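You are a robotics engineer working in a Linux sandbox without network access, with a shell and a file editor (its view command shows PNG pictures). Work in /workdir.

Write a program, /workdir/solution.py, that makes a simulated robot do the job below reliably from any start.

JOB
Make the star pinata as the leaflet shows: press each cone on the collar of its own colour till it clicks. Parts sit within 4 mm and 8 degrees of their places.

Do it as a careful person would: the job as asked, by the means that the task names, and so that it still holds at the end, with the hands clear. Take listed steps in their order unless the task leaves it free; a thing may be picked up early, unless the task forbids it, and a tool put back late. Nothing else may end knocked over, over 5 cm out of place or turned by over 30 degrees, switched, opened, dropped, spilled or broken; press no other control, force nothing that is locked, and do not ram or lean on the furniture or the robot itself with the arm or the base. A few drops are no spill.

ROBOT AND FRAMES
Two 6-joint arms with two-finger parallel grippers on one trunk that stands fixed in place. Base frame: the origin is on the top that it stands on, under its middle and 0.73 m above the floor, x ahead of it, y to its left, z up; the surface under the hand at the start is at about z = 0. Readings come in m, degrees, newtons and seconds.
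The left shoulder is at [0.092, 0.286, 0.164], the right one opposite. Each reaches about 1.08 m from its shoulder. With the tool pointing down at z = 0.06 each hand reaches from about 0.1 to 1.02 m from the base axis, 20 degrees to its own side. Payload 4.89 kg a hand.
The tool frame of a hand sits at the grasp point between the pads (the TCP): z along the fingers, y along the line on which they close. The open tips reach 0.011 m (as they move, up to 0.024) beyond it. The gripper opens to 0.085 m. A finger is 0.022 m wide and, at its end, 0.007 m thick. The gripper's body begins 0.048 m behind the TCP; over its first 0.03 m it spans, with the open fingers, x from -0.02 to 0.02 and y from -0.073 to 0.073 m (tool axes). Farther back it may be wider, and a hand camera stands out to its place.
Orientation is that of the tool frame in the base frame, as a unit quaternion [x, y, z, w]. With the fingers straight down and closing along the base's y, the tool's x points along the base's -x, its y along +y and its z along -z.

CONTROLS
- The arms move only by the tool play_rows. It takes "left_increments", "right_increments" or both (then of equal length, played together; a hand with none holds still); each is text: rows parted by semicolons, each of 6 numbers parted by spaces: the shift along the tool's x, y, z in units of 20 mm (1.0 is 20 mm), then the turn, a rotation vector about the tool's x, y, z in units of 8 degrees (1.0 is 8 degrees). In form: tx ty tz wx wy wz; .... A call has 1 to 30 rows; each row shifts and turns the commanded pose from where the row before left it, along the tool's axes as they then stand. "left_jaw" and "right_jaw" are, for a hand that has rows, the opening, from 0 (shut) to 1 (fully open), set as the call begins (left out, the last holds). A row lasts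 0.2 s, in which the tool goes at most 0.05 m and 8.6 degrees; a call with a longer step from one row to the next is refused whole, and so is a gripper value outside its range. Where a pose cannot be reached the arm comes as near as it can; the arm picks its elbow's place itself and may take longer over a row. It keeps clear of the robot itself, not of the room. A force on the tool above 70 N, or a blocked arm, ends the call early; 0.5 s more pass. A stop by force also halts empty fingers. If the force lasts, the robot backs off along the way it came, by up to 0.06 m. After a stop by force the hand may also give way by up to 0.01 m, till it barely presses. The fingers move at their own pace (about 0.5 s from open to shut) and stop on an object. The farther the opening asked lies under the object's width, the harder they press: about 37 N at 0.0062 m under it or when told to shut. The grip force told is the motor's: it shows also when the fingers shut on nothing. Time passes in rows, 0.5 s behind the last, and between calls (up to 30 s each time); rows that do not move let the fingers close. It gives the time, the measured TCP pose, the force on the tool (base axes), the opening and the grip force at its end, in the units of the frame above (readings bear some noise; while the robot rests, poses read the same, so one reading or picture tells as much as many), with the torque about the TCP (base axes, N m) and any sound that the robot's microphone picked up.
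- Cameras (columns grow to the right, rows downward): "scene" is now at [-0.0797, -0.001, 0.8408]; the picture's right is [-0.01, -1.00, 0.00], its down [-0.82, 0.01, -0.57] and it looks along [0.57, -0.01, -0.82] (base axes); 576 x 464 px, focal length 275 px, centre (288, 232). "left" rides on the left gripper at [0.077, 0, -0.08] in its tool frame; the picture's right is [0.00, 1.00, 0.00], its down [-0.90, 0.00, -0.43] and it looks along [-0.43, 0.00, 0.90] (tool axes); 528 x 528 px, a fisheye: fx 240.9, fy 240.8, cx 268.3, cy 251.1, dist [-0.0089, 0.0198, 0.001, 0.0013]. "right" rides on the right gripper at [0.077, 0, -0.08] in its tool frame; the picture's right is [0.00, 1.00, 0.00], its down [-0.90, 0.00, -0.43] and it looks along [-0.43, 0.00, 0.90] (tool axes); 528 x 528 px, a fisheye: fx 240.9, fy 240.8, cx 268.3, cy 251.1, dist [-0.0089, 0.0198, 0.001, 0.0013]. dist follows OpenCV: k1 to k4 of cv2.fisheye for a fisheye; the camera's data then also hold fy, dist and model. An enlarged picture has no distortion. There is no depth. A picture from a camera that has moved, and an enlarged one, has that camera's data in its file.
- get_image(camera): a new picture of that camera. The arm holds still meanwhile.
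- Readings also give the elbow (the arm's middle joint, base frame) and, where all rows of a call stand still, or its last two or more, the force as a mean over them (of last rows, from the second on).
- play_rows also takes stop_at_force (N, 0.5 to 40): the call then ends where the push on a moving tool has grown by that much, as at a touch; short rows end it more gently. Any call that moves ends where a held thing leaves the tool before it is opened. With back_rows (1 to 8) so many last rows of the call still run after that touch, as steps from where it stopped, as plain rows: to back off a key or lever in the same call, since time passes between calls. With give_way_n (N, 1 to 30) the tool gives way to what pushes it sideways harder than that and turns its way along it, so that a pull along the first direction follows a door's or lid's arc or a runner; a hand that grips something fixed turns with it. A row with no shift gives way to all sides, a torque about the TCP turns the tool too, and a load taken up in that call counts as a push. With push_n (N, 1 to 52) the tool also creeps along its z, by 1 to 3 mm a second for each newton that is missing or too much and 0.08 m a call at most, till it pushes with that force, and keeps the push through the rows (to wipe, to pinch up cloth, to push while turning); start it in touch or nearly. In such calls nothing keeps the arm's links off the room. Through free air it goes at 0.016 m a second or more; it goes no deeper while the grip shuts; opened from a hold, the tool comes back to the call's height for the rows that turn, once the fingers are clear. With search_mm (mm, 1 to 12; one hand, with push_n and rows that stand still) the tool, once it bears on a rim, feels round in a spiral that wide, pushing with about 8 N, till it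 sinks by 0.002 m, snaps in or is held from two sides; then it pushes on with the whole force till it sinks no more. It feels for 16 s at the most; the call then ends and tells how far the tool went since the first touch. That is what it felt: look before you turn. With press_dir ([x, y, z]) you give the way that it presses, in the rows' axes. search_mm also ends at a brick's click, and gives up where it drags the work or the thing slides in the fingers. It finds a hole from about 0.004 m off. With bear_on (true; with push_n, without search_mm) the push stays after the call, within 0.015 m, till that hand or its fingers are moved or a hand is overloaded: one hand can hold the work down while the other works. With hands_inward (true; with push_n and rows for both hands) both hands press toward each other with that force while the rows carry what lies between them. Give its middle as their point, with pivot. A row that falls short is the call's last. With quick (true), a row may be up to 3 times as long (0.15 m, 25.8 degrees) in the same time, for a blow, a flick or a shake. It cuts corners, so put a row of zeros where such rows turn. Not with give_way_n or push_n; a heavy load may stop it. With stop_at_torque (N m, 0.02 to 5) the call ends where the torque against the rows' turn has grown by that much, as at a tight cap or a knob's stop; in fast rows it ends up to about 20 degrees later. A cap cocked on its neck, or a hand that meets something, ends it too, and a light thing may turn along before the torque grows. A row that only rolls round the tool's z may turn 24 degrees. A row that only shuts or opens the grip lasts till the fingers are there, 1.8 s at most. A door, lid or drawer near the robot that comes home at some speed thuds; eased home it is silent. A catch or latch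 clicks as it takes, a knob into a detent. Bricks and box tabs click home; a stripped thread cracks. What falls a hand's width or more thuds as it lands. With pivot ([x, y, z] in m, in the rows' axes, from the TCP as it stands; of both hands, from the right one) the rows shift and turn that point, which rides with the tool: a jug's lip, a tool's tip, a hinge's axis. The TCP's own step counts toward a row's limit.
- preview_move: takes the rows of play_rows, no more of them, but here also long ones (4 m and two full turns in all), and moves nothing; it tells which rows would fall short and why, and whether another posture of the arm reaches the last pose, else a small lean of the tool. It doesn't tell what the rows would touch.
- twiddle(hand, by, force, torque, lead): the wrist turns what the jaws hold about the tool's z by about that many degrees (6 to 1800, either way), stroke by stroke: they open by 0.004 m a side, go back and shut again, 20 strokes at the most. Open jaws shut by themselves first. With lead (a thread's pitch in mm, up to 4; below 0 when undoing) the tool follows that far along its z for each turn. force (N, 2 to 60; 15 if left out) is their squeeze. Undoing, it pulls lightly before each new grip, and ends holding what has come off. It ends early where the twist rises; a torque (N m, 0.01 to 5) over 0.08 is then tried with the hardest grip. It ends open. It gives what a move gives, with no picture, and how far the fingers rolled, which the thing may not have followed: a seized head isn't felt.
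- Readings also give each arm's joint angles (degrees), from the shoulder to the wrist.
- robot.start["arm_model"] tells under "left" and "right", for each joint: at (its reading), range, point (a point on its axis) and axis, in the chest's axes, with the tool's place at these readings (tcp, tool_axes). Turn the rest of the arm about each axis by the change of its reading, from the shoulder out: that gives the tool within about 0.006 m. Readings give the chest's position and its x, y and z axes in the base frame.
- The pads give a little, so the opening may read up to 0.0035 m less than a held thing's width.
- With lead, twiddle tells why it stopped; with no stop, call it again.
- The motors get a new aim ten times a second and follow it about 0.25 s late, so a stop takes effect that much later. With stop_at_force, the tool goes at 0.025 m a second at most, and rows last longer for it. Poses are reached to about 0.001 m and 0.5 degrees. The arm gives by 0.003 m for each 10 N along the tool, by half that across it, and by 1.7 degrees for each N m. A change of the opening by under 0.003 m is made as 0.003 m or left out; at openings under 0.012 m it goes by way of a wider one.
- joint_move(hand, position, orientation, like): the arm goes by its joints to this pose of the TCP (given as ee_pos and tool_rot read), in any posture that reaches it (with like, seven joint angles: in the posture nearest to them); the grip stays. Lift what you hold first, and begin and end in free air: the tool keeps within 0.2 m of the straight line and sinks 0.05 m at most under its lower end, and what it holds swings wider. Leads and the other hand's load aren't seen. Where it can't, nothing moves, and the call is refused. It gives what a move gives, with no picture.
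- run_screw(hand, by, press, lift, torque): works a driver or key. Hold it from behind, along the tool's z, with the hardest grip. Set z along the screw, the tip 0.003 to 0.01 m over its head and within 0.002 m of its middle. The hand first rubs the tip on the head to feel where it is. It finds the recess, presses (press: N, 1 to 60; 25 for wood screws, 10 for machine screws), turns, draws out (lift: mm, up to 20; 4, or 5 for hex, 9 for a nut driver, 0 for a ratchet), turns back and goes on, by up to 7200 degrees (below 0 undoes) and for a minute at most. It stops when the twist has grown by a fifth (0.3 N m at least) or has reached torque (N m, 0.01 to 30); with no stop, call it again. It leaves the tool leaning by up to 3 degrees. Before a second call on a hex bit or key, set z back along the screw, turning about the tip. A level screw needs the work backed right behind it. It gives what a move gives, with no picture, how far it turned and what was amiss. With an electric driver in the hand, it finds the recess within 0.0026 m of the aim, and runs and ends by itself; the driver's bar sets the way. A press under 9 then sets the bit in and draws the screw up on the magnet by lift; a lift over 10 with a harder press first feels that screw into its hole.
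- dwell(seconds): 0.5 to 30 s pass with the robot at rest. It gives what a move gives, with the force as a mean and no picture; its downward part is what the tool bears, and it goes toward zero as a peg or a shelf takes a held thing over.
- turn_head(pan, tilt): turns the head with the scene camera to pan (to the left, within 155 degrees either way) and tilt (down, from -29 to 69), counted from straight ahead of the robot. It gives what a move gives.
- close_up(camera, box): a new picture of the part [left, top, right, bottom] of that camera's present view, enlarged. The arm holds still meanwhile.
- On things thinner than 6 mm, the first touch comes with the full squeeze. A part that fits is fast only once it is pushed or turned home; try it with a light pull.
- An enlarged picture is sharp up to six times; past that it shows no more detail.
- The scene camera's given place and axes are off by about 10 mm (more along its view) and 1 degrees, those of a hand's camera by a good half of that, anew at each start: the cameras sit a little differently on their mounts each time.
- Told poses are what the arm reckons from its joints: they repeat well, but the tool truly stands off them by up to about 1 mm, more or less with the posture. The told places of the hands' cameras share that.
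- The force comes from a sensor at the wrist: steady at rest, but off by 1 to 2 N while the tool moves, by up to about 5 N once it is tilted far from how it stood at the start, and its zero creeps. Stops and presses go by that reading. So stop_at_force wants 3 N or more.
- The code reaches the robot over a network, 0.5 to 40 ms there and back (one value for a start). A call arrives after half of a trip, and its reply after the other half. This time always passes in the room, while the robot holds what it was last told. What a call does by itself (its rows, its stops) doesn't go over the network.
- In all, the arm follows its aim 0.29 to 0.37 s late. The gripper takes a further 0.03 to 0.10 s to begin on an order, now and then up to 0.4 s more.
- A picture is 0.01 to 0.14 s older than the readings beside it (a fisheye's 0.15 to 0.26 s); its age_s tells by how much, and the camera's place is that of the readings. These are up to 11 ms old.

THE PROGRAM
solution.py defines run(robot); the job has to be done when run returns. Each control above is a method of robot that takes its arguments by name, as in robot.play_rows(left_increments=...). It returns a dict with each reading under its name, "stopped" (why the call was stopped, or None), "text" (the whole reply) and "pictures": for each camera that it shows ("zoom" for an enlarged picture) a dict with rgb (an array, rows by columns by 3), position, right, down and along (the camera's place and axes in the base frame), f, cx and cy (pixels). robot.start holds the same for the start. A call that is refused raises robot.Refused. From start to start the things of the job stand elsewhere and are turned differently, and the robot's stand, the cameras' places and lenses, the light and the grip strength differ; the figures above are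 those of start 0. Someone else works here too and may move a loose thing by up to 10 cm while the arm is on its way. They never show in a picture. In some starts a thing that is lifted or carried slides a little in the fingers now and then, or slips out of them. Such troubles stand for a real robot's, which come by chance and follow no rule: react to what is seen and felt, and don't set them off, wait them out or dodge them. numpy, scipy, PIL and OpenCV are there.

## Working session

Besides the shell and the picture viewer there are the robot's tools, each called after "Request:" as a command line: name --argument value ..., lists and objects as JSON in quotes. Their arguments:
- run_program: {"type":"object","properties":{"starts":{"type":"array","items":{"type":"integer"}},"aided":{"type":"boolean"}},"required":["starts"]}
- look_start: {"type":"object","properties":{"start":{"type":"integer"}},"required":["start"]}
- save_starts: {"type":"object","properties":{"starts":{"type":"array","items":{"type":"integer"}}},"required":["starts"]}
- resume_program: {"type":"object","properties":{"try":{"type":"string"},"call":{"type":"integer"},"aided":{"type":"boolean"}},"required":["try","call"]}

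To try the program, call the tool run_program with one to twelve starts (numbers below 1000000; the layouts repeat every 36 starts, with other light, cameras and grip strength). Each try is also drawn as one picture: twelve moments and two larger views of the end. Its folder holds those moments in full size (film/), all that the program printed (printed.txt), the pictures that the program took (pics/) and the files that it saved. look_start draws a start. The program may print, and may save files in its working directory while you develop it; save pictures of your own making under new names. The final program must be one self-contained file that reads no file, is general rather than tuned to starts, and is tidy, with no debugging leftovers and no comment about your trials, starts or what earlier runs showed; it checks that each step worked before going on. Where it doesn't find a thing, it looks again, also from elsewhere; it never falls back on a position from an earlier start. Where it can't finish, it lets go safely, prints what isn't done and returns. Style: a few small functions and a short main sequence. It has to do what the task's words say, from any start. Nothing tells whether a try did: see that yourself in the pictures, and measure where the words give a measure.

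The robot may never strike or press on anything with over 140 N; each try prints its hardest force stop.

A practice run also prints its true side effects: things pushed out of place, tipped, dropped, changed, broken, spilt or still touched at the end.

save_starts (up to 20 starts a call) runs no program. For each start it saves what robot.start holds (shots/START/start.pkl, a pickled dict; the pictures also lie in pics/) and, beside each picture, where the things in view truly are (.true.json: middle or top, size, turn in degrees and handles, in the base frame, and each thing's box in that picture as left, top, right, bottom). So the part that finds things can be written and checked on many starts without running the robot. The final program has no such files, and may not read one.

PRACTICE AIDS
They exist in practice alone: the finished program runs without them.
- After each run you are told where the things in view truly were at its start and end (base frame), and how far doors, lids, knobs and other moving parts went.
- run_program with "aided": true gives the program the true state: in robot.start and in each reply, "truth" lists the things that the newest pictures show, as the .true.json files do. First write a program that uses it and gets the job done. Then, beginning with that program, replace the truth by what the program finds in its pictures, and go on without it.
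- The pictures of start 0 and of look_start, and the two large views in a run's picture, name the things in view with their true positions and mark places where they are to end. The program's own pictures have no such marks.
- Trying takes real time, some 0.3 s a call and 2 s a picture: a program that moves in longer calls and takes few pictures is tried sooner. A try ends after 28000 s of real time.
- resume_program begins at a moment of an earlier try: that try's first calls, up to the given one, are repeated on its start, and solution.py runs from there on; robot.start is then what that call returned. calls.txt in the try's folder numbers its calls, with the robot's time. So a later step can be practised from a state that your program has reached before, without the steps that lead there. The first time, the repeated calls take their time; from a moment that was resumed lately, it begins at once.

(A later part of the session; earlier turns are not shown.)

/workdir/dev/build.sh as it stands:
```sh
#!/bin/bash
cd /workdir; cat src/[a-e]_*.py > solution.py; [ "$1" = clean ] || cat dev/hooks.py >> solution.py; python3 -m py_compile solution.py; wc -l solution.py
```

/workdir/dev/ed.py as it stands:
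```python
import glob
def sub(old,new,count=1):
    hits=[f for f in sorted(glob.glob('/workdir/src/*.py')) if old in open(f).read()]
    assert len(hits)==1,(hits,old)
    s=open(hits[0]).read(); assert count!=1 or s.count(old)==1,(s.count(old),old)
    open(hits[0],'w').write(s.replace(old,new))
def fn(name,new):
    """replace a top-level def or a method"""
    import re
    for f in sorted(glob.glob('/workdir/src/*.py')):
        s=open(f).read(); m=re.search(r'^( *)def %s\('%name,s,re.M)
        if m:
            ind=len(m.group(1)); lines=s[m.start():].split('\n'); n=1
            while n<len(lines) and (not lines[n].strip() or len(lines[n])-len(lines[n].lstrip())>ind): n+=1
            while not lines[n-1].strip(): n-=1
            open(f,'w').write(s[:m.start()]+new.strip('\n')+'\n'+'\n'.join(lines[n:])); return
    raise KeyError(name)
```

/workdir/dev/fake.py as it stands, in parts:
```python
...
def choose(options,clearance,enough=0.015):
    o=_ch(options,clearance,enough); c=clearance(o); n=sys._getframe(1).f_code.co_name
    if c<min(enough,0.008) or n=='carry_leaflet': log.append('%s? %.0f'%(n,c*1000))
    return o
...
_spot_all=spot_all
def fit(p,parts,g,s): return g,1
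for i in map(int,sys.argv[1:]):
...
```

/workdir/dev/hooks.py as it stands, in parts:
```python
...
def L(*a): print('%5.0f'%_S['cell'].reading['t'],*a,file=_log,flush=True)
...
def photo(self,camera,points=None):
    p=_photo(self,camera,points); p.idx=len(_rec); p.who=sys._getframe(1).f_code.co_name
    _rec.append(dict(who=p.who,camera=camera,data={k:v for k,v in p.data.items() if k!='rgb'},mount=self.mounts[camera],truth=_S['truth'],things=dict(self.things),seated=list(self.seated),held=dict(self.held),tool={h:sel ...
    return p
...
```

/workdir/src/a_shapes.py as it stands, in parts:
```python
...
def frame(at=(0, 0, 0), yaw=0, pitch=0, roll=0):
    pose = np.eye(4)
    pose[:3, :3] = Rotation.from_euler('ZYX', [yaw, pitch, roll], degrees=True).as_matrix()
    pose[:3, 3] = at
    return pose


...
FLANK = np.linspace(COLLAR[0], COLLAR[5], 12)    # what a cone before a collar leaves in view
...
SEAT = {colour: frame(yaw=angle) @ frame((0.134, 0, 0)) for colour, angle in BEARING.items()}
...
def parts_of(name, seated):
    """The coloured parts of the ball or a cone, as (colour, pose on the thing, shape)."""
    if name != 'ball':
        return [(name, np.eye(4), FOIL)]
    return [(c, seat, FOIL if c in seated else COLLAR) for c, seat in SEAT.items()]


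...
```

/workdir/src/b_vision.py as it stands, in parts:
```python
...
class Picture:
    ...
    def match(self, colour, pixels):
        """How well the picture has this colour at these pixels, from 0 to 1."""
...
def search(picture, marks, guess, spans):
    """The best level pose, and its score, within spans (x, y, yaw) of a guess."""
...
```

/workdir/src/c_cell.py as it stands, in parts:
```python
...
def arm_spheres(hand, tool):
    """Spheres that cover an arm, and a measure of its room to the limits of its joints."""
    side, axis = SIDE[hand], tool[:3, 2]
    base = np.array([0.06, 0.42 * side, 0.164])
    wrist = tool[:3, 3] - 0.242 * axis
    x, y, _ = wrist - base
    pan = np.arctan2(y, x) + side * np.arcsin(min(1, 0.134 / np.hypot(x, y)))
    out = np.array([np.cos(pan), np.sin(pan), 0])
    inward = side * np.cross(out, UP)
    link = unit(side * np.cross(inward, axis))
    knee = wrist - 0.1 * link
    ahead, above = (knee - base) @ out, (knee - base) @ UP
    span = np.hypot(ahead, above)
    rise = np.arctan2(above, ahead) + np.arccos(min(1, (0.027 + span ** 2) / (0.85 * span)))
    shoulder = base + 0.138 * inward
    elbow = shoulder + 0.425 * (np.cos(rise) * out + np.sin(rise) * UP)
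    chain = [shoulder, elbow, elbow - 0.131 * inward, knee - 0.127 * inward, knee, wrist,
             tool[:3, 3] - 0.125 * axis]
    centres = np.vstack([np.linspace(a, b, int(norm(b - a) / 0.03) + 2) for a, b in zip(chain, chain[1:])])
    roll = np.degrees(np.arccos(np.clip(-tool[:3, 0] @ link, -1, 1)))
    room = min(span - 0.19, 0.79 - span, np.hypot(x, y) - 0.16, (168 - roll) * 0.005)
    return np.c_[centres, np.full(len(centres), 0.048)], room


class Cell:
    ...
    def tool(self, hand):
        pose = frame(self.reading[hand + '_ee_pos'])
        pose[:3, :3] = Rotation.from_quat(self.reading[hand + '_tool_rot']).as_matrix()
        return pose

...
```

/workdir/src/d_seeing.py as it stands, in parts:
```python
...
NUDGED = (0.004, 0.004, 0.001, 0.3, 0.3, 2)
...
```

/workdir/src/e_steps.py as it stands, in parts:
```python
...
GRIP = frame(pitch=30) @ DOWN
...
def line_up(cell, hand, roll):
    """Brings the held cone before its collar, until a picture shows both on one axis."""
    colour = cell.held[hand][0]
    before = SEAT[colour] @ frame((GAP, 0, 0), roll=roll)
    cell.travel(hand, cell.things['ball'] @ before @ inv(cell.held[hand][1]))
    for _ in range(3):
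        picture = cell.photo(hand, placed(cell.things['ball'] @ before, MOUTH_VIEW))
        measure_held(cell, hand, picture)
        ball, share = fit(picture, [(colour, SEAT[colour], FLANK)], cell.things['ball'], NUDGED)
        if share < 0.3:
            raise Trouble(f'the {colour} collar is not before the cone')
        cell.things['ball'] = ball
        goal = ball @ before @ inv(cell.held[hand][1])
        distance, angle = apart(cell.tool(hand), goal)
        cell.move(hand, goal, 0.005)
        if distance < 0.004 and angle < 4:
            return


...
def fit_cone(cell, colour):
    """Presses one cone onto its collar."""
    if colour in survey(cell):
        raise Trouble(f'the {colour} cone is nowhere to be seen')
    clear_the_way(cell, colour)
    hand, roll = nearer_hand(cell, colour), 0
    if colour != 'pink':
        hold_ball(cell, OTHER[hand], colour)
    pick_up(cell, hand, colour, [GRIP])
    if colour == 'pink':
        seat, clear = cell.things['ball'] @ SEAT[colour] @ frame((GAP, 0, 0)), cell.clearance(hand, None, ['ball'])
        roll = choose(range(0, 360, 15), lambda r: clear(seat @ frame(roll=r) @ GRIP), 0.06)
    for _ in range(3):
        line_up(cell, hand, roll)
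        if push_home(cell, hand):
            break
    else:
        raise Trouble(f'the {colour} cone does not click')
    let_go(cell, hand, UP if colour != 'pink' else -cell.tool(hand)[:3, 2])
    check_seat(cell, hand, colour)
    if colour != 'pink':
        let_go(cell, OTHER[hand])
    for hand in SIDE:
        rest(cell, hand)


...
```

```bash
cd /workdir && cat > /tmp/e.py <<'E'
import sys; sys.path.insert(0,'/workdir/dev')
from ed import *
sub("""    chain = [shoulder, elbow, elbow - 0.131 * inward, knee - 0.127 * inward, knee, wrist,
             tool[:3, 3] - 0.125 * axis]
    centres = np.vstack([np.linspace(a, b, int(norm(b - a) / 0.03) + 2) for a, b in zip(chain, chain[1:])])
""","""    links = [(shoulder, elbow), (elbow + 0.03 * inward, elbow - 0.131 * inward),
             (elbow - 0.131 * inward, knee - 0.127 * inward), (knee - 0.16 * inward, knee),
             (knee - 0.035 * link, wrist), (wrist - 0.03 * axis, tool[:3, 3] - 0.125 * axis)]
    centres = np.vstack([np.linspace(a, b, int(norm(b - a) / 0.03) + 2) for a, b in links])
""")
sub("""    room = min(span - 0.19, 0.79 - span, np.hypot(x, y) - 0.16, (168 - roll) * 0.005)
""","""    room = min(span - 0.19, 0.79 - span, np.hypot(x, y) - 0.16, norm(elbow[:2]) - 0.195,
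               (168 - roll) * 0.005, (0.9 - abs(axis @ inward)) * 0.2)
""")
sub("""        ball, share = fit(picture, [(colour, SEAT[colour], FLANK)], cell.things['ball'], NUDGED)
""","""        parts = [(colour, SEAT[colour], FLANK)]
        if colour == 'pink':    # its collar does not stand out against the ball; the side cones do
            picture, parts = cell.photo(hand), parts_of('ball', cell.seated)[:-1]
        ball, share = fit(picture, parts, cell.things['ball'], NUDGED)
""")
sub("""        roll = choose(range(0, 360, 15), lambda r: clear(seat @ frame(roll=r) @ GRIP), 0.06)
""","""        roll = choose(range(0, 360, 15), lambda r: clear(*[seat @ frame(roll=r) @ GRIP @ frame((0, 0, -d)) for d in (0, 0.07)]), 0.1)
""")
E
python3 /tmp/e.py; dev/build.sh; sed -i 's/^def fit(p,parts,g,s): return g,1/def fit(p,parts,g,s): return g,1\nsits_right=lambda *a:True/' dev/fake.py; nproc; time (seq 0 35 | xargs -P 8 -n 3 python3 dev/fake.py | sort -n | cut -c1-220)
```

```text
1046 solution.py
2
0 24s cpu 433s sim [b] best_grip? -5 [y] [o] [r] [p] [g] [p]
1 32s cpu 489s sim carry_leaflet? 22 rest:l -1/39 [b] best_grip? -38 [y] [o] [r] [p] [g] [p] carry_leaflet? 22 carry_leaflet:l 0/22
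2 30s cpu 489s sim carry_leaflet? 22 rest:l -1/39 [b] [y] [o] [r] [p] [g] [p] carry_leaflet? 22 carry_leaflet:l 0/22
3 31s cpu 494s sim carry_leaflet? 21 [b] [y] [o] [r] [p] [g] [p] carry_leaflet? 21
4 24s cpu 432s sim [b] best_grip? 0 [y] [o] [r] [p] [g] [p]
5 23s cpu 430s sim [b] best_grip? 3 [y] [o] [r] [p] [g] [p]
6 30s cpu 481s sim carry_leaflet? 22 rest:l -1/39 [b] [y] [o] [r] [p] [g] [p] carry_leaflet? 22 carry_leaflet:l 0/22
7 26s cpu 443s sim [b] best_grip? -9 [y] [o] [r] [p] [g] [p]
8 29s cpu 490s sim carry_leaflet? 21 [b] best_grip? -18 [y] [o] [r] [p] [g] [p] carry_leaflet? 21
9 30s cpu 478s sim <module>:l -7/57 carry_leaflet? 17 [b] [y] [o] [r] [p] [g] [p] carry_leaflet? 17
10 28s cpu 483s sim carry_leaflet? 21 [b] [y] [o] [r] [p] [g] [p] carry_leaflet? 21
11 27s cpu 484s sim carry_leaflet? 21 [b] best_grip? -4 [y] [o] [r] [p] [g] [p] carry_leaflet? 21
12 26s cpu 486s sim carry_leaflet? 21 [b] [y] [o] [r] [p] [g] [p] carry_leaflet? 21
13 22s cpu 430s sim [b] [y] [o] [r] [p] [g] [p]
14 31s cpu 498s sim carry_leaflet? 21 [b] best_grip? -7 [y] [o] [r] [p] [g] [p] carry_leaflet? 21
15 28s cpu 491s sim carry_leaflet? 21 [b] [y] [o] [r] [p] [g] [p] carry_leaflet? 21
16 28s cpu 493s sim carry_leaflet? 21 [b] best_grip? 5 [y] [o] [r] [p] [g] [p] carry_leaflet? 21
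17 30s cpu 498s sim carry_leaflet? 21 [b] best_grip? 0 best_grip? 0 best_grip? 0 move_aside? 0 best_grip? 0 pick_up:l 2/2 [y] [o] [r] [p] [g] [p] carry_leaflet? 21
18 28s cpu 484s sim carry_leaflet? 21 [b] best_grip? 2 [y] [o] [r] [p] [g] [p] carry_leaflet? 21
19 31s cpu 489s sim rest? 6 carry_leaflet? 21 [b] best_grip? -2 [y] [o] [r] [p] [g] [p] carry_leaflet? 21 rest? 6
20 23s cpu 435s sim [b] [y] [o] [r] [p] [g] [p]
21 28s cpu 487s sim carry_leaflet? 21 [b] [y] [o] [r] [p] [g] [p] carry_leaflet? 21
22 25s cpu 443s sim [b] best_grip? -45 [y] [o] [r] [p] [g] [p]
23 24s cpu 431s sim [b] best_grip? -45 [y] [o] [r] [p] [g] [p]
24 14s cpu 436s sim [b] [y] [o] [r] [p] [g] [p]
25 12s cpu 484s sim carry_leaflet? 21 [b] [y] [o] [r] [p] [g] [p] carry_leaflet? 21
26 11s cpu 434s sim [b] [y] [o] [r] [p] [g] [p]
27 17s cpu 492s sim carry_leaflet? 17 [b] [y] [o] [r] [p] [g] [p] carry_leaflet? 17
28 10s cpu 438s sim [b] best_grip? 3 [y] [o] [r] [p] [g] [p]
29 12s cpu 490s sim carry_leaflet? 22 rest:l -1/39 [b] best_grip? -4 [y] [o] [r] [p] [g] [p] carry_leaflet? 22 carry_leaflet:l 0/22
30 16s cpu 494s sim carry_leaflet? 15 [b] [y] [o] [r] [p] [g] [p] carry_leaflet? 15
31 10s cpu 426s sim [b] [y] [o] [r] [p] [g] [p]
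32 12s cpu 494s sim carry_leaflet? 22 rest:r -1/39 [b] [y] [o] [r] [p] [g] [p] carry_leaflet? 22 carry_leaflet:r 0/22
33 12s cpu 443s sim [b] [y] [o] [r] [p] [g] [p]
34 12s cpu 486s sim carry_leaflet? 21 [b] [y] [o] [r] [p] [g] [p] carry_leaflet? 21
35 10s cpu 424s sim [b] [y] [o] [r] [p] [g] [p]
real	2m2.557s
user	4m1.498s
sys	0m0.905s
```

```bash
cd /workdir && cat > dev/sum.py <<'E'
import sys,glob,re
for d in sorted(glob.glob('runs/%s*'%sys.argv[1]),key=lambda d:int(d.split('start')[1])):
    try: L=open(d+'/debug.txt').read().split('\n')
    except FileNotFoundError: print(d,'no debug'); continue
    snaps=[];out=[];prev=None;last=''
    for i,l in enumerate(L):
        if "'snap'" in l:
            m=re.search(r'F \[([^\]]*)\]',L[i+1]) 
            snaps.append('%.0f'%max(abs(float(v)) for v in m.group(1).split()) if m else '?')
            continue
        if 'TROUBLE' in l:
            k=l[:5]+l.split('TROUBLE in ')[1].split(' ',1)[1]
            if k!=prev: out.append(l[:130])
            prev=k
        elif re.match(r' *\d+ +#\d+ ',l) and 'None {}' not in l and 'changed by as much' not in l: out.append(l[:170])
        elif 'Error' in l or 'Traceback' in l: out.append(l[:170])
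        elif 'END' in l: last=l
    print('==',d[5:],'snaps',' '.join(snaps),'|',last.strip())
    n=int(sys.argv[2]) if len(sys.argv)>2 else 8
    for l in out[:n]: print(l)
    if len(out)>n: print('   ... %d more'%(len(out)-n))
E
```

```text
(no output)
```

Request:
run_program --starts '[1,2,3,5,7,9,10,17,19,22,24,35]' --aided true

```text
start 1: the program ran to its end; ended at 719 s after 370 calls; force stops 0; side effects: none; picture: runs/018_start1/film.png
truly, at the start (base frame, m): pinata ball middle [0.46, 0.116, 0.068], turned 77.0 degrees; red cone middle [0.565, -0.241, 0.037], turned 90.0 degrees; yellow cone middle [0.655, 0.345, 0.037], turned 90.0 degrees; blue cone middle [0.475, 0.345, 0.037], turned 90.0 degrees; orange cone middle [0.565, 0.345, 0.037], turned 90.0 degrees; green cone middle [0.655, -0.241, 0.037], turned 90.0 degrees; purple cone middle [0.475, -0.241, 0.037], turned 90.0 degrees; pink cone middle [0.7, 0.202, 0.023], turned -18.0 degrees; pinata board middle [0.535, 0.052, 0.019], turned 90.0 degrees; pinata leaflet middle [0.221, 0.118, 0.133], turned 94.0 degrees
truly, at the end (base frame, m): pinata ball middle [0.614, 0.057, 0.068], turned 29.0 degrees; red cone middle [0.74, 0.127, 0.067], turned 119.0 degrees; yellow cone middle [0.616, 0.201, 0.067], turned 179.0 degrees; blue cone middle [0.491, 0.131, 0.067], turned -120.0 degrees; orange cone middle [0.488, -0.013, 0.067], turned -61.0 degrees; green cone middle [0.612, -0.087, 0.067], turned 179.0 degrees; purple cone middle [0.737, -0.017, 0.067], turned -121.0 degrees; pink cone middle [0.614, 0.057, 0.196], turned -150.0 degrees; coconut bar middle [0.56, -0.641, 0.009], turned 5.0 degrees; pinata leaflet middle [0.177, 0.13, 0.133], turned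 80.0 degrees; pinata board middle [0.535, 0.052, 0.019], turned 90.0 degrees; pink gift box right inner wall middle [0.53, -0.718, 0.001], turned to 0.0 degrees (shut 90.0, open 0.0)
truly, parts that move: pink gift box right inner wall turns from 90 (shut) to 0 (open) degrees: 0 at the start, 0 to 0 on the way, 0 at the end; pink gift box right wall top turns from 90 (shut) to 0 (open) degrees: 0 at the start, 0 to 0 on the way, 0 at the end
Trouble: the left hand did not get there (out of reach)
Trouble: the leaflet did not follow
Trouble: the leaflet did not follow
Trouble: the leaflet did not follow
Trouble: the leaflet did not follow
Not done: the leaflet is not back in its place.
The star is complete.

start 2: the program ran to its end; ended at 620 s after 319 calls; force stops 0; side effects: none; picture: runs/018_start2/film.png
truly, at the start (base frame, m): pinata ball middle [0.461, 0.046, 0.068], turned -90.0 degrees; red cone middle [0.565, -0.241, 0.037], turned 90.0 degrees; yellow cone middle [0.655, 0.345, 0.037], turned 90.0 degrees; blue cone middle [0.475, 0.345, 0.037], turned 90.0 degrees; orange cone middle [0.565, 0.345, 0.037], turned 90.0 degrees; green cone middle [0.655, -0.241, 0.037], turned 90.0 degrees; purple cone middle [0.475, -0.241, 0.037], turned 90.0 degrees; pink cone middle [0.569, 0.21, 0.027], turned -173.0 degrees; pinata board middle [0.535, 0.052, 0.019], turned 90.0 degrees; pinata leaflet middle [0.215, 0.119, 0.133], turned 93.0 degrees
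truly, at the end (base frame, m): pinata ball middle [0.614, 0.05, 0.068], turned 30.0 degrees; red cone middle [0.739, 0.121, 0.067], turned -60.0 degrees; yellow cone middle [0.615, 0.194, 0.067], turned 180.0 degrees; blue cone middle [0.49, 0.123, 0.067], turned -118.0 degrees; orange cone middle [0.489, -0.021, 0.067], turned -60.0 degrees; green cone middle [0.613, -0.093, 0.067], turned 180.0 degrees; purple cone middle [0.738, -0.022, 0.067], turned -120.0 degrees; pink cone middle [0.614, 0.05, 0.196], turned -151.0 degrees; coconut bar middle [0.56, -0.641, 0.009], turned 5.0 degrees; pinata board middle [0.535, 0.052, 0.019], turned 90.0 degrees
truly, parts that move: pink gift box right inner wall turns from 90 (shut) to 0 (open) degrees: 0 at the start, 0 to 0 on the way, 0 at the end; pink gift box right wall top turns from 90 (shut) to 0 (open) degrees: 0 at the start, 0 to 0 on the way, 0 at the end
Trouble: the right hand has no clear way
Trouble: the right hand has no clear way
Trouble: the right hand has no clear way
Trouble: the right hand has no clear way
Not done: the leaflet is not back in its place.
The star is complete.

start 3: the program ran to its end; ended at 652 s after 334 calls; force stops 0; side effects: none; picture: runs/018_start3/film.png
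truly, at the start (base frame, m): pinata ball middle [0.619, 0.018, 0.068], turned 152.0 degrees; red cone middle [0.565, -0.341, 0.037], turned 90.0 degrees; yellow cone middle [0.655, 0.245, 0.037], turned 90.0 degrees; blue cone middle [0.475, 0.245, 0.037], turned 90.0 degrees; orange cone middle [0.565, 0.245, 0.037], turned 90.0 degrees; green cone middle [0.655, -0.341, 0.037], turned 90.0 degrees; purple cone middle [0.475, -0.341, 0.037], turned 90.0 degrees; pink cone middle [0.418, 0.101, 0.027], turned -156.0 degrees; pinata board middle [0.535, -0.048, 0.019], turned 90.0 degrees; pinata leaflet middle [0.164, -0.059, 0.133], turned 92.0 degrees
truly, at the end (base frame, m): pinata ball middle [0.612, -0.048, 0.068], turned 29.0 degrees; red cone middle [0.738, 0.021, 0.067], turned -61.0 degrees; yellow cone middle [0.616, 0.096, 0.067], turned -1.0 degrees; blue cone middle [0.489, 0.027, 0.067], turned 57.0 degrees; orange cone middle [0.486, -0.117, 0.067], turned 119.0 degrees; green cone middle [0.609, -0.192, 0.067], turned 179.0 degrees; purple cone middle [0.735, -0.123, 0.067], turned -121.0 degrees; pink cone middle [0.612, -0.048, 0.196], turned 170.0 degrees; pinata board middle [0.535, -0.048, 0.019], turned 90.0 degrees; pinata leaflet middle [0.168, -0.062, 0.133], turned 93.0 degrees
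The star is complete.

start 5: the program ran to its end; ended at 597 s after 322 calls; force stops 0; side effects: none; picture: runs/018_start5/film.png
truly, at the start (base frame, m): pinata ball middle [0.505, -0.071, 0.068], turned 19.0 degrees; red cone middle [0.565, -0.291, 0.037], turned 90.0 degrees; yellow cone middle [0.656, 0.295, 0.036], turned 180.0 degrees; blue cone middle [0.475, 0.295, 0.037], turned 90.0 degrees; orange cone middle [0.565, 0.295, 0.037], turned 90.0 degrees; green cone middle [0.655, -0.291, 0.037], turned 90.0 degrees; purple cone middle [0.475, -0.291, 0.037], turned 90.0 degrees; pink cone middle [0.652, 0.174, 0.028], turned 154.0 degrees; pinata board middle [0.535, 0.002, 0.019], turned 90.0 degrees
truly, at the end (base frame, m): pinata ball middle [0.613, 0.001, 0.068], turned 30.0 degrees; red cone middle [0.738, 0.072, 0.067], turned -60.0 degrees; yellow cone middle [0.613, 0.144, 0.067], turned 180.0 degrees; blue cone middle [0.489, 0.073, 0.067], turned -120.0 degrees; orange cone middle [0.488, -0.071, 0.067], turned 120.0 degrees; green cone middle [0.613, -0.143, 0.067], turned 180.0 degrees; purple cone middle [0.737, -0.072, 0.067], turned -120.0 degrees; pink cone middle [0.613, 0.001, 0.196], turned 135.0 degrees; coconut bar middle [0.56, -0.691, 0.009], turned 5.0 degrees; milk fudge middle [0.42, -0.701, 0.009], turned -4.0 degrees
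Trouble: the left hand has no clear way
Trouble: the left hand has no clear way
Trouble: the left hand has no clear way
Trouble: the left hand has no clear way
Not done: the leaflet is not back in its place.
The star is complete.

start 7: the program ran to its end; ended at 610 s after 315 calls; force stops 0; side effects: none; picture: runs/018_start7/film.png
truly, at the start (base frame, m): pinata ball middle [0.47, 0.009, 0.068], turned -62.0 degrees; red cone middle [0.565, -0.241, 0.037], turned 90.0 degrees; yellow cone middle [0.655, 0.346, 0.037], turned 90.0 degrees; blue cone middle [0.475, 0.346, 0.037], turned 90.0 degrees; orange cone middle [0.565, 0.346, 0.037], turned 90.0 degrees; green cone middle [0.655, -0.241, 0.037], turned 90.0 degrees; purple cone middle [0.475, -0.241, 0.037], turned 90.0 degrees; pink cone middle [0.649, 0.209, 0.026], turned -16.0 degrees; pinata board middle [0.535, 0.052, 0.019], turned 90.0 degrees; pinata leaflet middle [0.186, 0.003, 0.133], turned 81.0 degrees
truly, at the end (base frame, m): pinata ball middle [0.614, 0.052, 0.068], turned 30.0 degrees; red cone middle [0.739, 0.123, 0.067], turned -60.0 degrees; yellow cone middle [0.615, 0.196, 0.067], turned 180.0 degrees; blue cone middle [0.49, 0.125, 0.067], turned -120.0 degrees; orange cone middle [0.488, -0.019, 0.067], turned -60.0 degrees; green cone middle [0.612, -0.091, 0.067], turned 180.0 degrees; purple cone middle [0.737, -0.021, 0.067], turned -120.0 degrees; pink cone middle [0.614, 0.052, 0.196], turned 128.0 degrees; coconut bar middle [0.56, -0.641, 0.009], turned 5.0 degrees; milk fudge middle [0.42, -0.651, 0.009], turned -4.0 degrees; pinata board middle [0.535, 0.052, 0.019], turned 90.0 degrees; pink gift box right inner wall middle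 [0.53, -0.718, 0.001], turned to 0.0 degrees (shut 90.0, open 0.0); pink gift box right wall top middle [0.53, -0.745, 0.001], turned to 0.0 degrees (shut 90.0, open 0.0)
truly, parts that move: pink gift box right inner wall turns from 90 (shut) to 0 (open) degrees: 0 at the start, 0 to 0 on the way, 0 at the end; pink gift box right wall top turns from 90 (shut) to 0 (open) degrees: 0 at the start, 0 to 0 on the way, 0 at the end
The star is complete.

start 9: the program ran to its end; ended at 643 s after 333 calls; force stops 0; side effects: pinata cone pink on the floor; picture: runs/018_start9/film.png
truly, at the start (base frame, m): pinata ball middle [0.621, -0.083, 0.068], turned -113.0 degrees; red cone middle [0.565, -0.341, 0.037], turned 90.0 degrees; yellow cone middle [0.655, 0.246, 0.037], turned 90.0 degrees; blue cone middle [0.475, 0.246, 0.037], turned 90.0 degrees; orange cone middle [0.565, 0.246, 0.037], turned 90.0 degrees; green cone middle [0.655, -0.341, 0.037], turned 90.0 degrees; purple cone middle [0.475, -0.341, 0.037], turned 90.0 degrees; pink cone middle [0.555, 0.092, 0.027], turned -44.0 degrees; pinata board middle [0.535, -0.048, 0.019], turned 90.0 degrees
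truly, at the end (base frame, m): pinata ball middle [0.613, -0.047, 0.068], turned 31.0 degrees; red cone middle [0.736, 0.026, 0.067], turned 121.0 degrees; yellow cone middle [0.611, 0.097, 0.067], turned -179.0 degrees; blue cone middle [0.487, 0.023, 0.067], turned 60.0 degrees; orange cone middle [0.489, -0.121, 0.067], turned -59.0 degrees; green cone middle [0.614, -0.191, 0.067], turned 1.0 degrees; purple cone middle [0.738, -0.118, 0.067], turned 61.0 degrees; pinata board middle [0.535, -0.048, 0.019], turned 90.0 degrees
Trouble: the pink one is not in sight
Trouble: the pink cone is nowhere to be seen
Trouble: the pink cone is nowhere to be seen
Trouble: the pink cone is nowhere to be seen
Not done: pink

start 10: the program ran to its end; ended at 646 s after 336 calls; force stops 0; side effects: none; picture: runs/018_start10/film.png
truly, at the start (base frame, m): pinata ball middle [0.515, 0.001, 0.068], turned -102.0 degrees; red cone middle [0.565, -0.241, 0.037], turned 90.0 degrees; yellow cone middle [0.655, 0.345, 0.037], turned 90.0 degrees; blue cone middle [0.475, 0.345, 0.037], turned 90.0 degrees; orange cone middle [0.565, 0.345, 0.037], turned 90.0 degrees; green cone middle [0.655, -0.241, 0.037], turned 90.0 degrees; purple cone middle [0.475, -0.241, 0.037], turned 90.0 degrees; pink cone middle [0.342, 0.014, 0.022], turned 103.0 degrees; pinata leaflet middle [0.183, -0.019, 0.133], turned 93.0 degrees
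truly, at the end (base frame, m): pinata ball middle [0.611, 0.053, 0.068], turned 29.0 degrees; red cone middle [0.737, 0.123, 0.067], turned -61.0 degrees; yellow cone middle [0.613, 0.196, 0.067], turned -1.0 degrees; blue cone middle [0.488, 0.126, 0.067], turned 58.0 degrees; orange cone middle [0.486, -0.018, 0.067], turned -61.0 degrees; green cone middle [0.609, -0.091, 0.067], turned 179.0 degrees; purple cone middle [0.735, -0.021, 0.067], turned -121.0 degrees; pink cone middle [0.611, 0.053, 0.196], turned -130.0 degrees; coconut bar middle [0.56, -0.641, 0.009], turned 5.0 degrees; milk fudge middle [0.42, -0.651, 0.009], turned -4.0 degrees; pinata board middle [0.535, 0.052, 0.019], turned 90.0 degrees; pink gift box right inner wall middle [0.53, -0.718, 0.001], turned to 0.0 degrees (shut 90.0, open 0.0); pink gift box right wall top middle [0.53, -0.746, 0.001], turned to 0.0 degrees (shut 90.0, open 0.0)
truly, parts that move: pink gift box right inner wall turns from 90 (shut) to 0 (open) degrees: 0 at the start, 0 to 0 on the way, 0 at the end; pink gift box right wall top turns from 90 (shut) to 0 (open) degrees: 0 at the start, 0 to 0 on the way, 0 at the end; pink gift box right front ear turns from 90 (shut) to 0 (open) degrees: -0 at the start, -0 to -0 on the way, -0 at the end; pink gift box right outer wall turns from 90 (shut) to 0 (open) degrees: -0 at the start, -0 to -0 on the way, -0 at the end; pink gift box right back ear turns from 90 (shut) to 0 (open) degrees: 0 at the start, 0 to 0 on the way, 0 at the end
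The star is complete.

start 17: the program ran to its end; ended at 1014 s after 578 calls; force stops 0; side effects: none; picture: runs/018_start17/film.png
truly, at the start (base frame, m): pinata ball middle [0.441, -0.071, 0.068], turned -147.0 degrees; red cone middle [0.565, -0.341, 0.037], turned 90.0 degrees; yellow cone middle [0.655, 0.245, 0.037], turned 90.0 degrees; blue cone middle [0.475, 0.245, 0.037], turned 90.0 degrees; orange cone middle [0.565, 0.245, 0.037], turned 90.0 degrees; green cone middle [0.655, -0.341, 0.037], turned 90.0 degrees; purple cone middle [0.475, -0.341, 0.037], turned 90.0 degrees; pink cone middle [0.579, 0.005, 0.027], turned 101.0 degrees; pinata board middle [0.535, -0.048, 0.019], turned 90.0 degrees
truly, at the end (base frame, m): pinata ball middle [0.614, -0.045, 0.068], turned 20.0 degrees; red cone middle [0.749, 0.005, 0.067], turned 110.0 degrees; yellow cone middle [0.639, 0.097, 0.067], turned 170.0 degrees; blue cone middle [0.504, 0.047, 0.067], turned -129.0 degrees; orange cone middle [0.479, -0.095, 0.067], turned -70.0 degrees; green cone middle [0.59, -0.187, 0.067], turned -10.0 degrees; purple cone middle [0.725, -0.137, 0.067], turned 50.0 degrees; pink cone middle [0.618, 0.392, 0.017], turned -58.0 degrees; pinata board middle [0.535, -0.048, 0.019], turned 90.0 degrees; coconut bar middle [0.56, -0.741, 0.009], turned 5.0 degrees
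Trouble: the pink cone does not click
Trouble: the pink cone does not click
Trouble: the pink cone does not click
Trouble: the pink cone does not click
Not done: pink

start 19: the program ran to its end; ended at 624 s after 322 calls; force stops 0; side effects: none; picture: runs/018_start19/film.png
truly, at the start (base frame, m): pinata ball middle [0.489, -0.02, 0.068], turned -59.0 degrees; red cone middle [0.565, -0.341, 0.037], turned 90.0 degrees; yellow cone middle [0.655, 0.245, 0.037], turned 90.0 degrees; blue cone middle [0.475, 0.245, 0.037], turned 90.0 degrees; orange cone middle [0.565, 0.245, 0.037], turned 90.0 degrees; green cone middle [0.655, -0.341, 0.037], turned 90.0 degrees; purple cone middle [0.475, -0.341, 0.037], turned 90.0 degrees; pink cone middle [0.73, 0.092, 0.019], turned -60.0 degrees; pinata board middle [0.535, -0.048, 0.019], turned 90.0 degrees; pinata leaflet middle [0.202, 0.083, 0.133], turned 101.0 degrees
truly, at the end (base frame, m): pinata ball middle [0.613, -0.043, 0.068], turned 30.0 degrees; red cone middle [0.737, 0.03, 0.067], turned -60.0 degrees; yellow cone middle [0.612, 0.101, 0.067], turned 0.0 degrees; blue cone middle [0.488, 0.029, 0.067], turned -119.0 degrees; orange cone middle [0.488, -0.115, 0.067], turned 120.0 degrees; green cone middle [0.613, -0.186, 0.067], turned -180.0 degrees; purple cone middle [0.737, -0.114, 0.067], turned -120.0 degrees; pink cone middle [0.613, -0.043, 0.196], turned 128.0 degrees; pinata board middle [0.535, -0.048, 0.019], turned 90.0 degrees; coconut bar middle [0.56, -0.741, 0.009], turned 5.0 degrees
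Trouble: the right hand has no clear way
Trouble: the right hand has no clear way
Trouble: the right hand has no clear way
Trouble: the right hand has no clear way
Not done: the leaflet is not back in its place.
The star is complete.

start 22: the program ran to its end; ended at 642 s after 330 calls; force stops 0; side effects: none; picture: runs/018_start22/film.png
truly, at the start (base frame, m): pinata ball middle [0.437, 0.127, 0.068], turned 38.0 degrees; red cone middle [0.565, -0.241, 0.037], turned 90.0 degrees; yellow cone middle [0.655, 0.345, 0.037], turned 90.0 degrees; blue cone middle [0.475, 0.345, 0.037], turned 90.0 degrees; orange cone middle [0.565, 0.345, 0.037], turned 90.0 degrees; green cone middle [0.655, -0.241, 0.037], turned 90.0 degrees; purple cone middle [0.475, -0.241, 0.037], turned 90.0 degrees; pink cone middle [0.397, 0.352, 0.027], turned -119.0 degrees; pinata board middle [0.535, 0.052, 0.019], turned 90.0 degrees
truly, at the end (base frame, m): pinata ball middle [0.612, 0.051, 0.068], turned 31.0 degrees; red cone middle [0.736, 0.124, 0.067], turned -59.0 degrees; yellow cone middle [0.611, 0.194, 0.067], turned -179.0 degrees; blue cone middle [0.487, 0.121, 0.067], turned 60.0 degrees; orange cone middle [0.488, -0.022, 0.067], turned -59.0 degrees; green cone middle [0.614, -0.093, 0.067], turned -179.0 degrees; purple cone middle [0.738, -0.02, 0.067], turned -119.0 degrees; pink cone middle [0.612, 0.051, 0.196], turned -147.0 degrees; coconut bar middle [0.56, -0.641, 0.009], turned 5.0 degrees; milk fudge middle [0.42, -0.651, 0.009], turned -4.0 degrees; pinata board middle [0.535, 0.052, 0.019], turned 90.0 degrees
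truly, parts that move: pink gift box right inner wall turns from 90 (shut) to 0 (open) degrees: 0 at the start, 0 to 0 on the way, 0 at the end; pink gift box right wall top turns from 90 (shut) to 0 (open) degrees: 0 at the start, 0 to 0 on the way, 0 at the end
Trouble: the right hand met something
The star is complete.

start 24: the program ran to its end; ended at 561 s after 301 calls; force stops 0; side effects: none; picture: runs/018_start24/film.png
truly, at the start (base frame, m): pinata ball middle [0.435, 0.048, 0.068], turned -20.0 degrees; red cone middle [0.565, -0.241, 0.037], turned 90.0 degrees; yellow cone middle [0.655, 0.345, 0.037], turned 90.0 degrees; blue cone middle [0.475, 0.345, 0.037], turned 90.0 degrees; orange cone middle [0.565, 0.345, 0.037], turned 90.0 degrees; green cone middle [0.655, -0.241, 0.037], turned 90.0 degrees; purple cone middle [0.475, -0.241, 0.037], turned 90.0 degrees; pink cone middle [0.582, 0.197, 0.027], turned -64.0 degrees; pinata board middle [0.535, 0.052, 0.019], turned 90.0 degrees; pinata leaflet middle [0.201, 0.005, 0.133], turned 93.0 degrees
truly, at the end (base frame, m): pinata ball middle [0.616, 0.049, 0.068], turned 30.0 degrees; red cone middle [0.741, 0.12, 0.067], turned -60.0 degrees; yellow cone middle [0.617, 0.193, 0.067], turned 0.0 degrees; blue cone middle [0.492, 0.121, 0.067], turned 59.0 degrees; orange cone middle [0.491, -0.022, 0.067], turned 120.0 degrees; green cone middle [0.615, -0.095, 0.067], turned 180.0 degrees; purple cone middle [0.74, -0.024, 0.067], turned -120.0 degrees; pink cone middle [0.616, 0.049, 0.196], turned -150.0 degrees; coconut bar middle [0.56, -0.641, 0.009], turned 5.0 degrees; milk fudge middle [0.42, -0.651, 0.009], turned -4.0 degrees; pinata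 board middle [0.535, 0.052, 0.019], turned 90.0 degrees; pink gift box right inner wall middle [0.53, -0.718, 0.001], turned to 0.0 degrees (shut 90.0, open 0.0)
truly, parts that move: pink gift box right inner wall turns from 90 (shut) to 0 (open) degrees: 0 at the start, 0 to 0 on the way, 0 at the end; pink gift box right wall top turns from 90 (shut) to 0 (open) degrees: 0 at the start, 0 to 0 on the way, 0 at the end
The star is complete.

start 35: the program ran to its end; ended at 590 s after 307 calls; force stops 0; side effects: none; picture: runs/018_start35/film.png
truly, at the start (base frame, m): pinata ball middle [0.607, -0.081, 0.068], turned -143.0 degrees; red cone middle [0.565, -0.341, 0.037], turned 90.0 degrees; yellow cone middle [0.655, 0.246, 0.037], turned 90.0 degrees; blue cone middle [0.475, 0.246, 0.037], turned 5.0 degrees; orange cone middle [0.565, 0.246, 0.037], turned 90.0 degrees; green cone middle [0.655, -0.341, 0.037], turned 90.0 degrees; purple cone middle [0.475, -0.341, 0.037], turned 90.0 degrees; pink cone middle [0.468, 0.124, 0.028], turned 16.0 degrees; pinata board middle [0.535, -0.048, 0.019], turned 90.0 degrees
truly, at the end (base frame, m): pinata ball middle [0.61, -0.044, 0.068], turned 31.0 degrees; red cone middle [0.734, 0.029, 0.067], turned -59.0 degrees; yellow cone middle [0.609, 0.1, 0.067], turned 1.0 degrees; blue cone middle [0.485, 0.026, 0.067], turned 61.0 degrees; orange cone middle [0.487, -0.118, 0.067], turned 121.0 degrees; green cone middle [0.612, -0.188, 0.067], turned -179.0 degrees; purple cone middle [0.736, -0.115, 0.067], turned -119.0 degrees; pink cone middle [0.61, -0.044, 0.196], turned 166.0 degrees; pinata board middle [0.535, -0.048, 0.019], turned 90.0 degrees; coconut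 bar middle [0.56, -0.741, 0.009], turned 5.0 degrees
The star is complete.
```

```bash
cd /workdir; python3 dev/sum.py 018
```

```text
== 018_start1 snaps 20 19 20 15 17 16 17 | 720 END calls 370 pictures 73 real 793
   72   TROUBLE in carry_leaflet the left hand did not get there (out of reach)
== 018_start2 snaps 19 22 20 18 17 18 21 | 618 END calls 319 pictures 65 real 723
  618   TROUBLE in carry_leaflet the right hand has no clear way
== 018_start3 snaps 20 20 21 19 20 21 22 | 652 END calls 334 pictures 65 real 739
== 018_start5 snaps 17 19 19 20 20 21 16 | 594 END calls 322 pictures 68 real 700
  594   TROUBLE in carry_leaflet the left hand has no clear way
== 018_start7 snaps 20 20 18 17 19 20 16 | 610 END calls 315 pictures 65 real 713
== 018_start9 snaps 20 20 20 21 21 19 | 643 END calls 333 pictures 76 real 751
  587   TROUBLE in pick_up the pink one is not in sight
  596   TROUBLE in fit_cone the pink cone is nowhere to be seen
== 018_start10 snaps 19 20 20 18 21 20 22 | 646 END calls 336 pictures 65 real 740
== 018_start17 snaps 21 18 21 18 19 18 | 1014 END calls 578 pictures 113 real 1278
  653   TROUBLE in fit_cone the pink cone does not click
  788   TROUBLE in fit_cone the pink cone does not click
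  875   TROUBLE in fit_cone the pink cone does not click
  994   TROUBLE in fit_cone the pink cone does not click
== 018_start19 snaps 16 17 20 20 20 21 23 | 622 END calls 322 pictures 68 real 728
  622   TROUBLE in carry_leaflet the right hand has no clear way
== 018_start22 snaps 18 19 17 16 16 20 15 | 642 END calls 330 pictures 76 real 745
  103   TROUBLE in grasp the right hand met something
== 018_start24 snaps 19 18 19 22 19 20 22 | 560 END calls 301 pictures 60 real 663
== 018_start35 snaps 18 18 18 16 17 18 24 | 590 END calls 307 pictures 64 real 724
```

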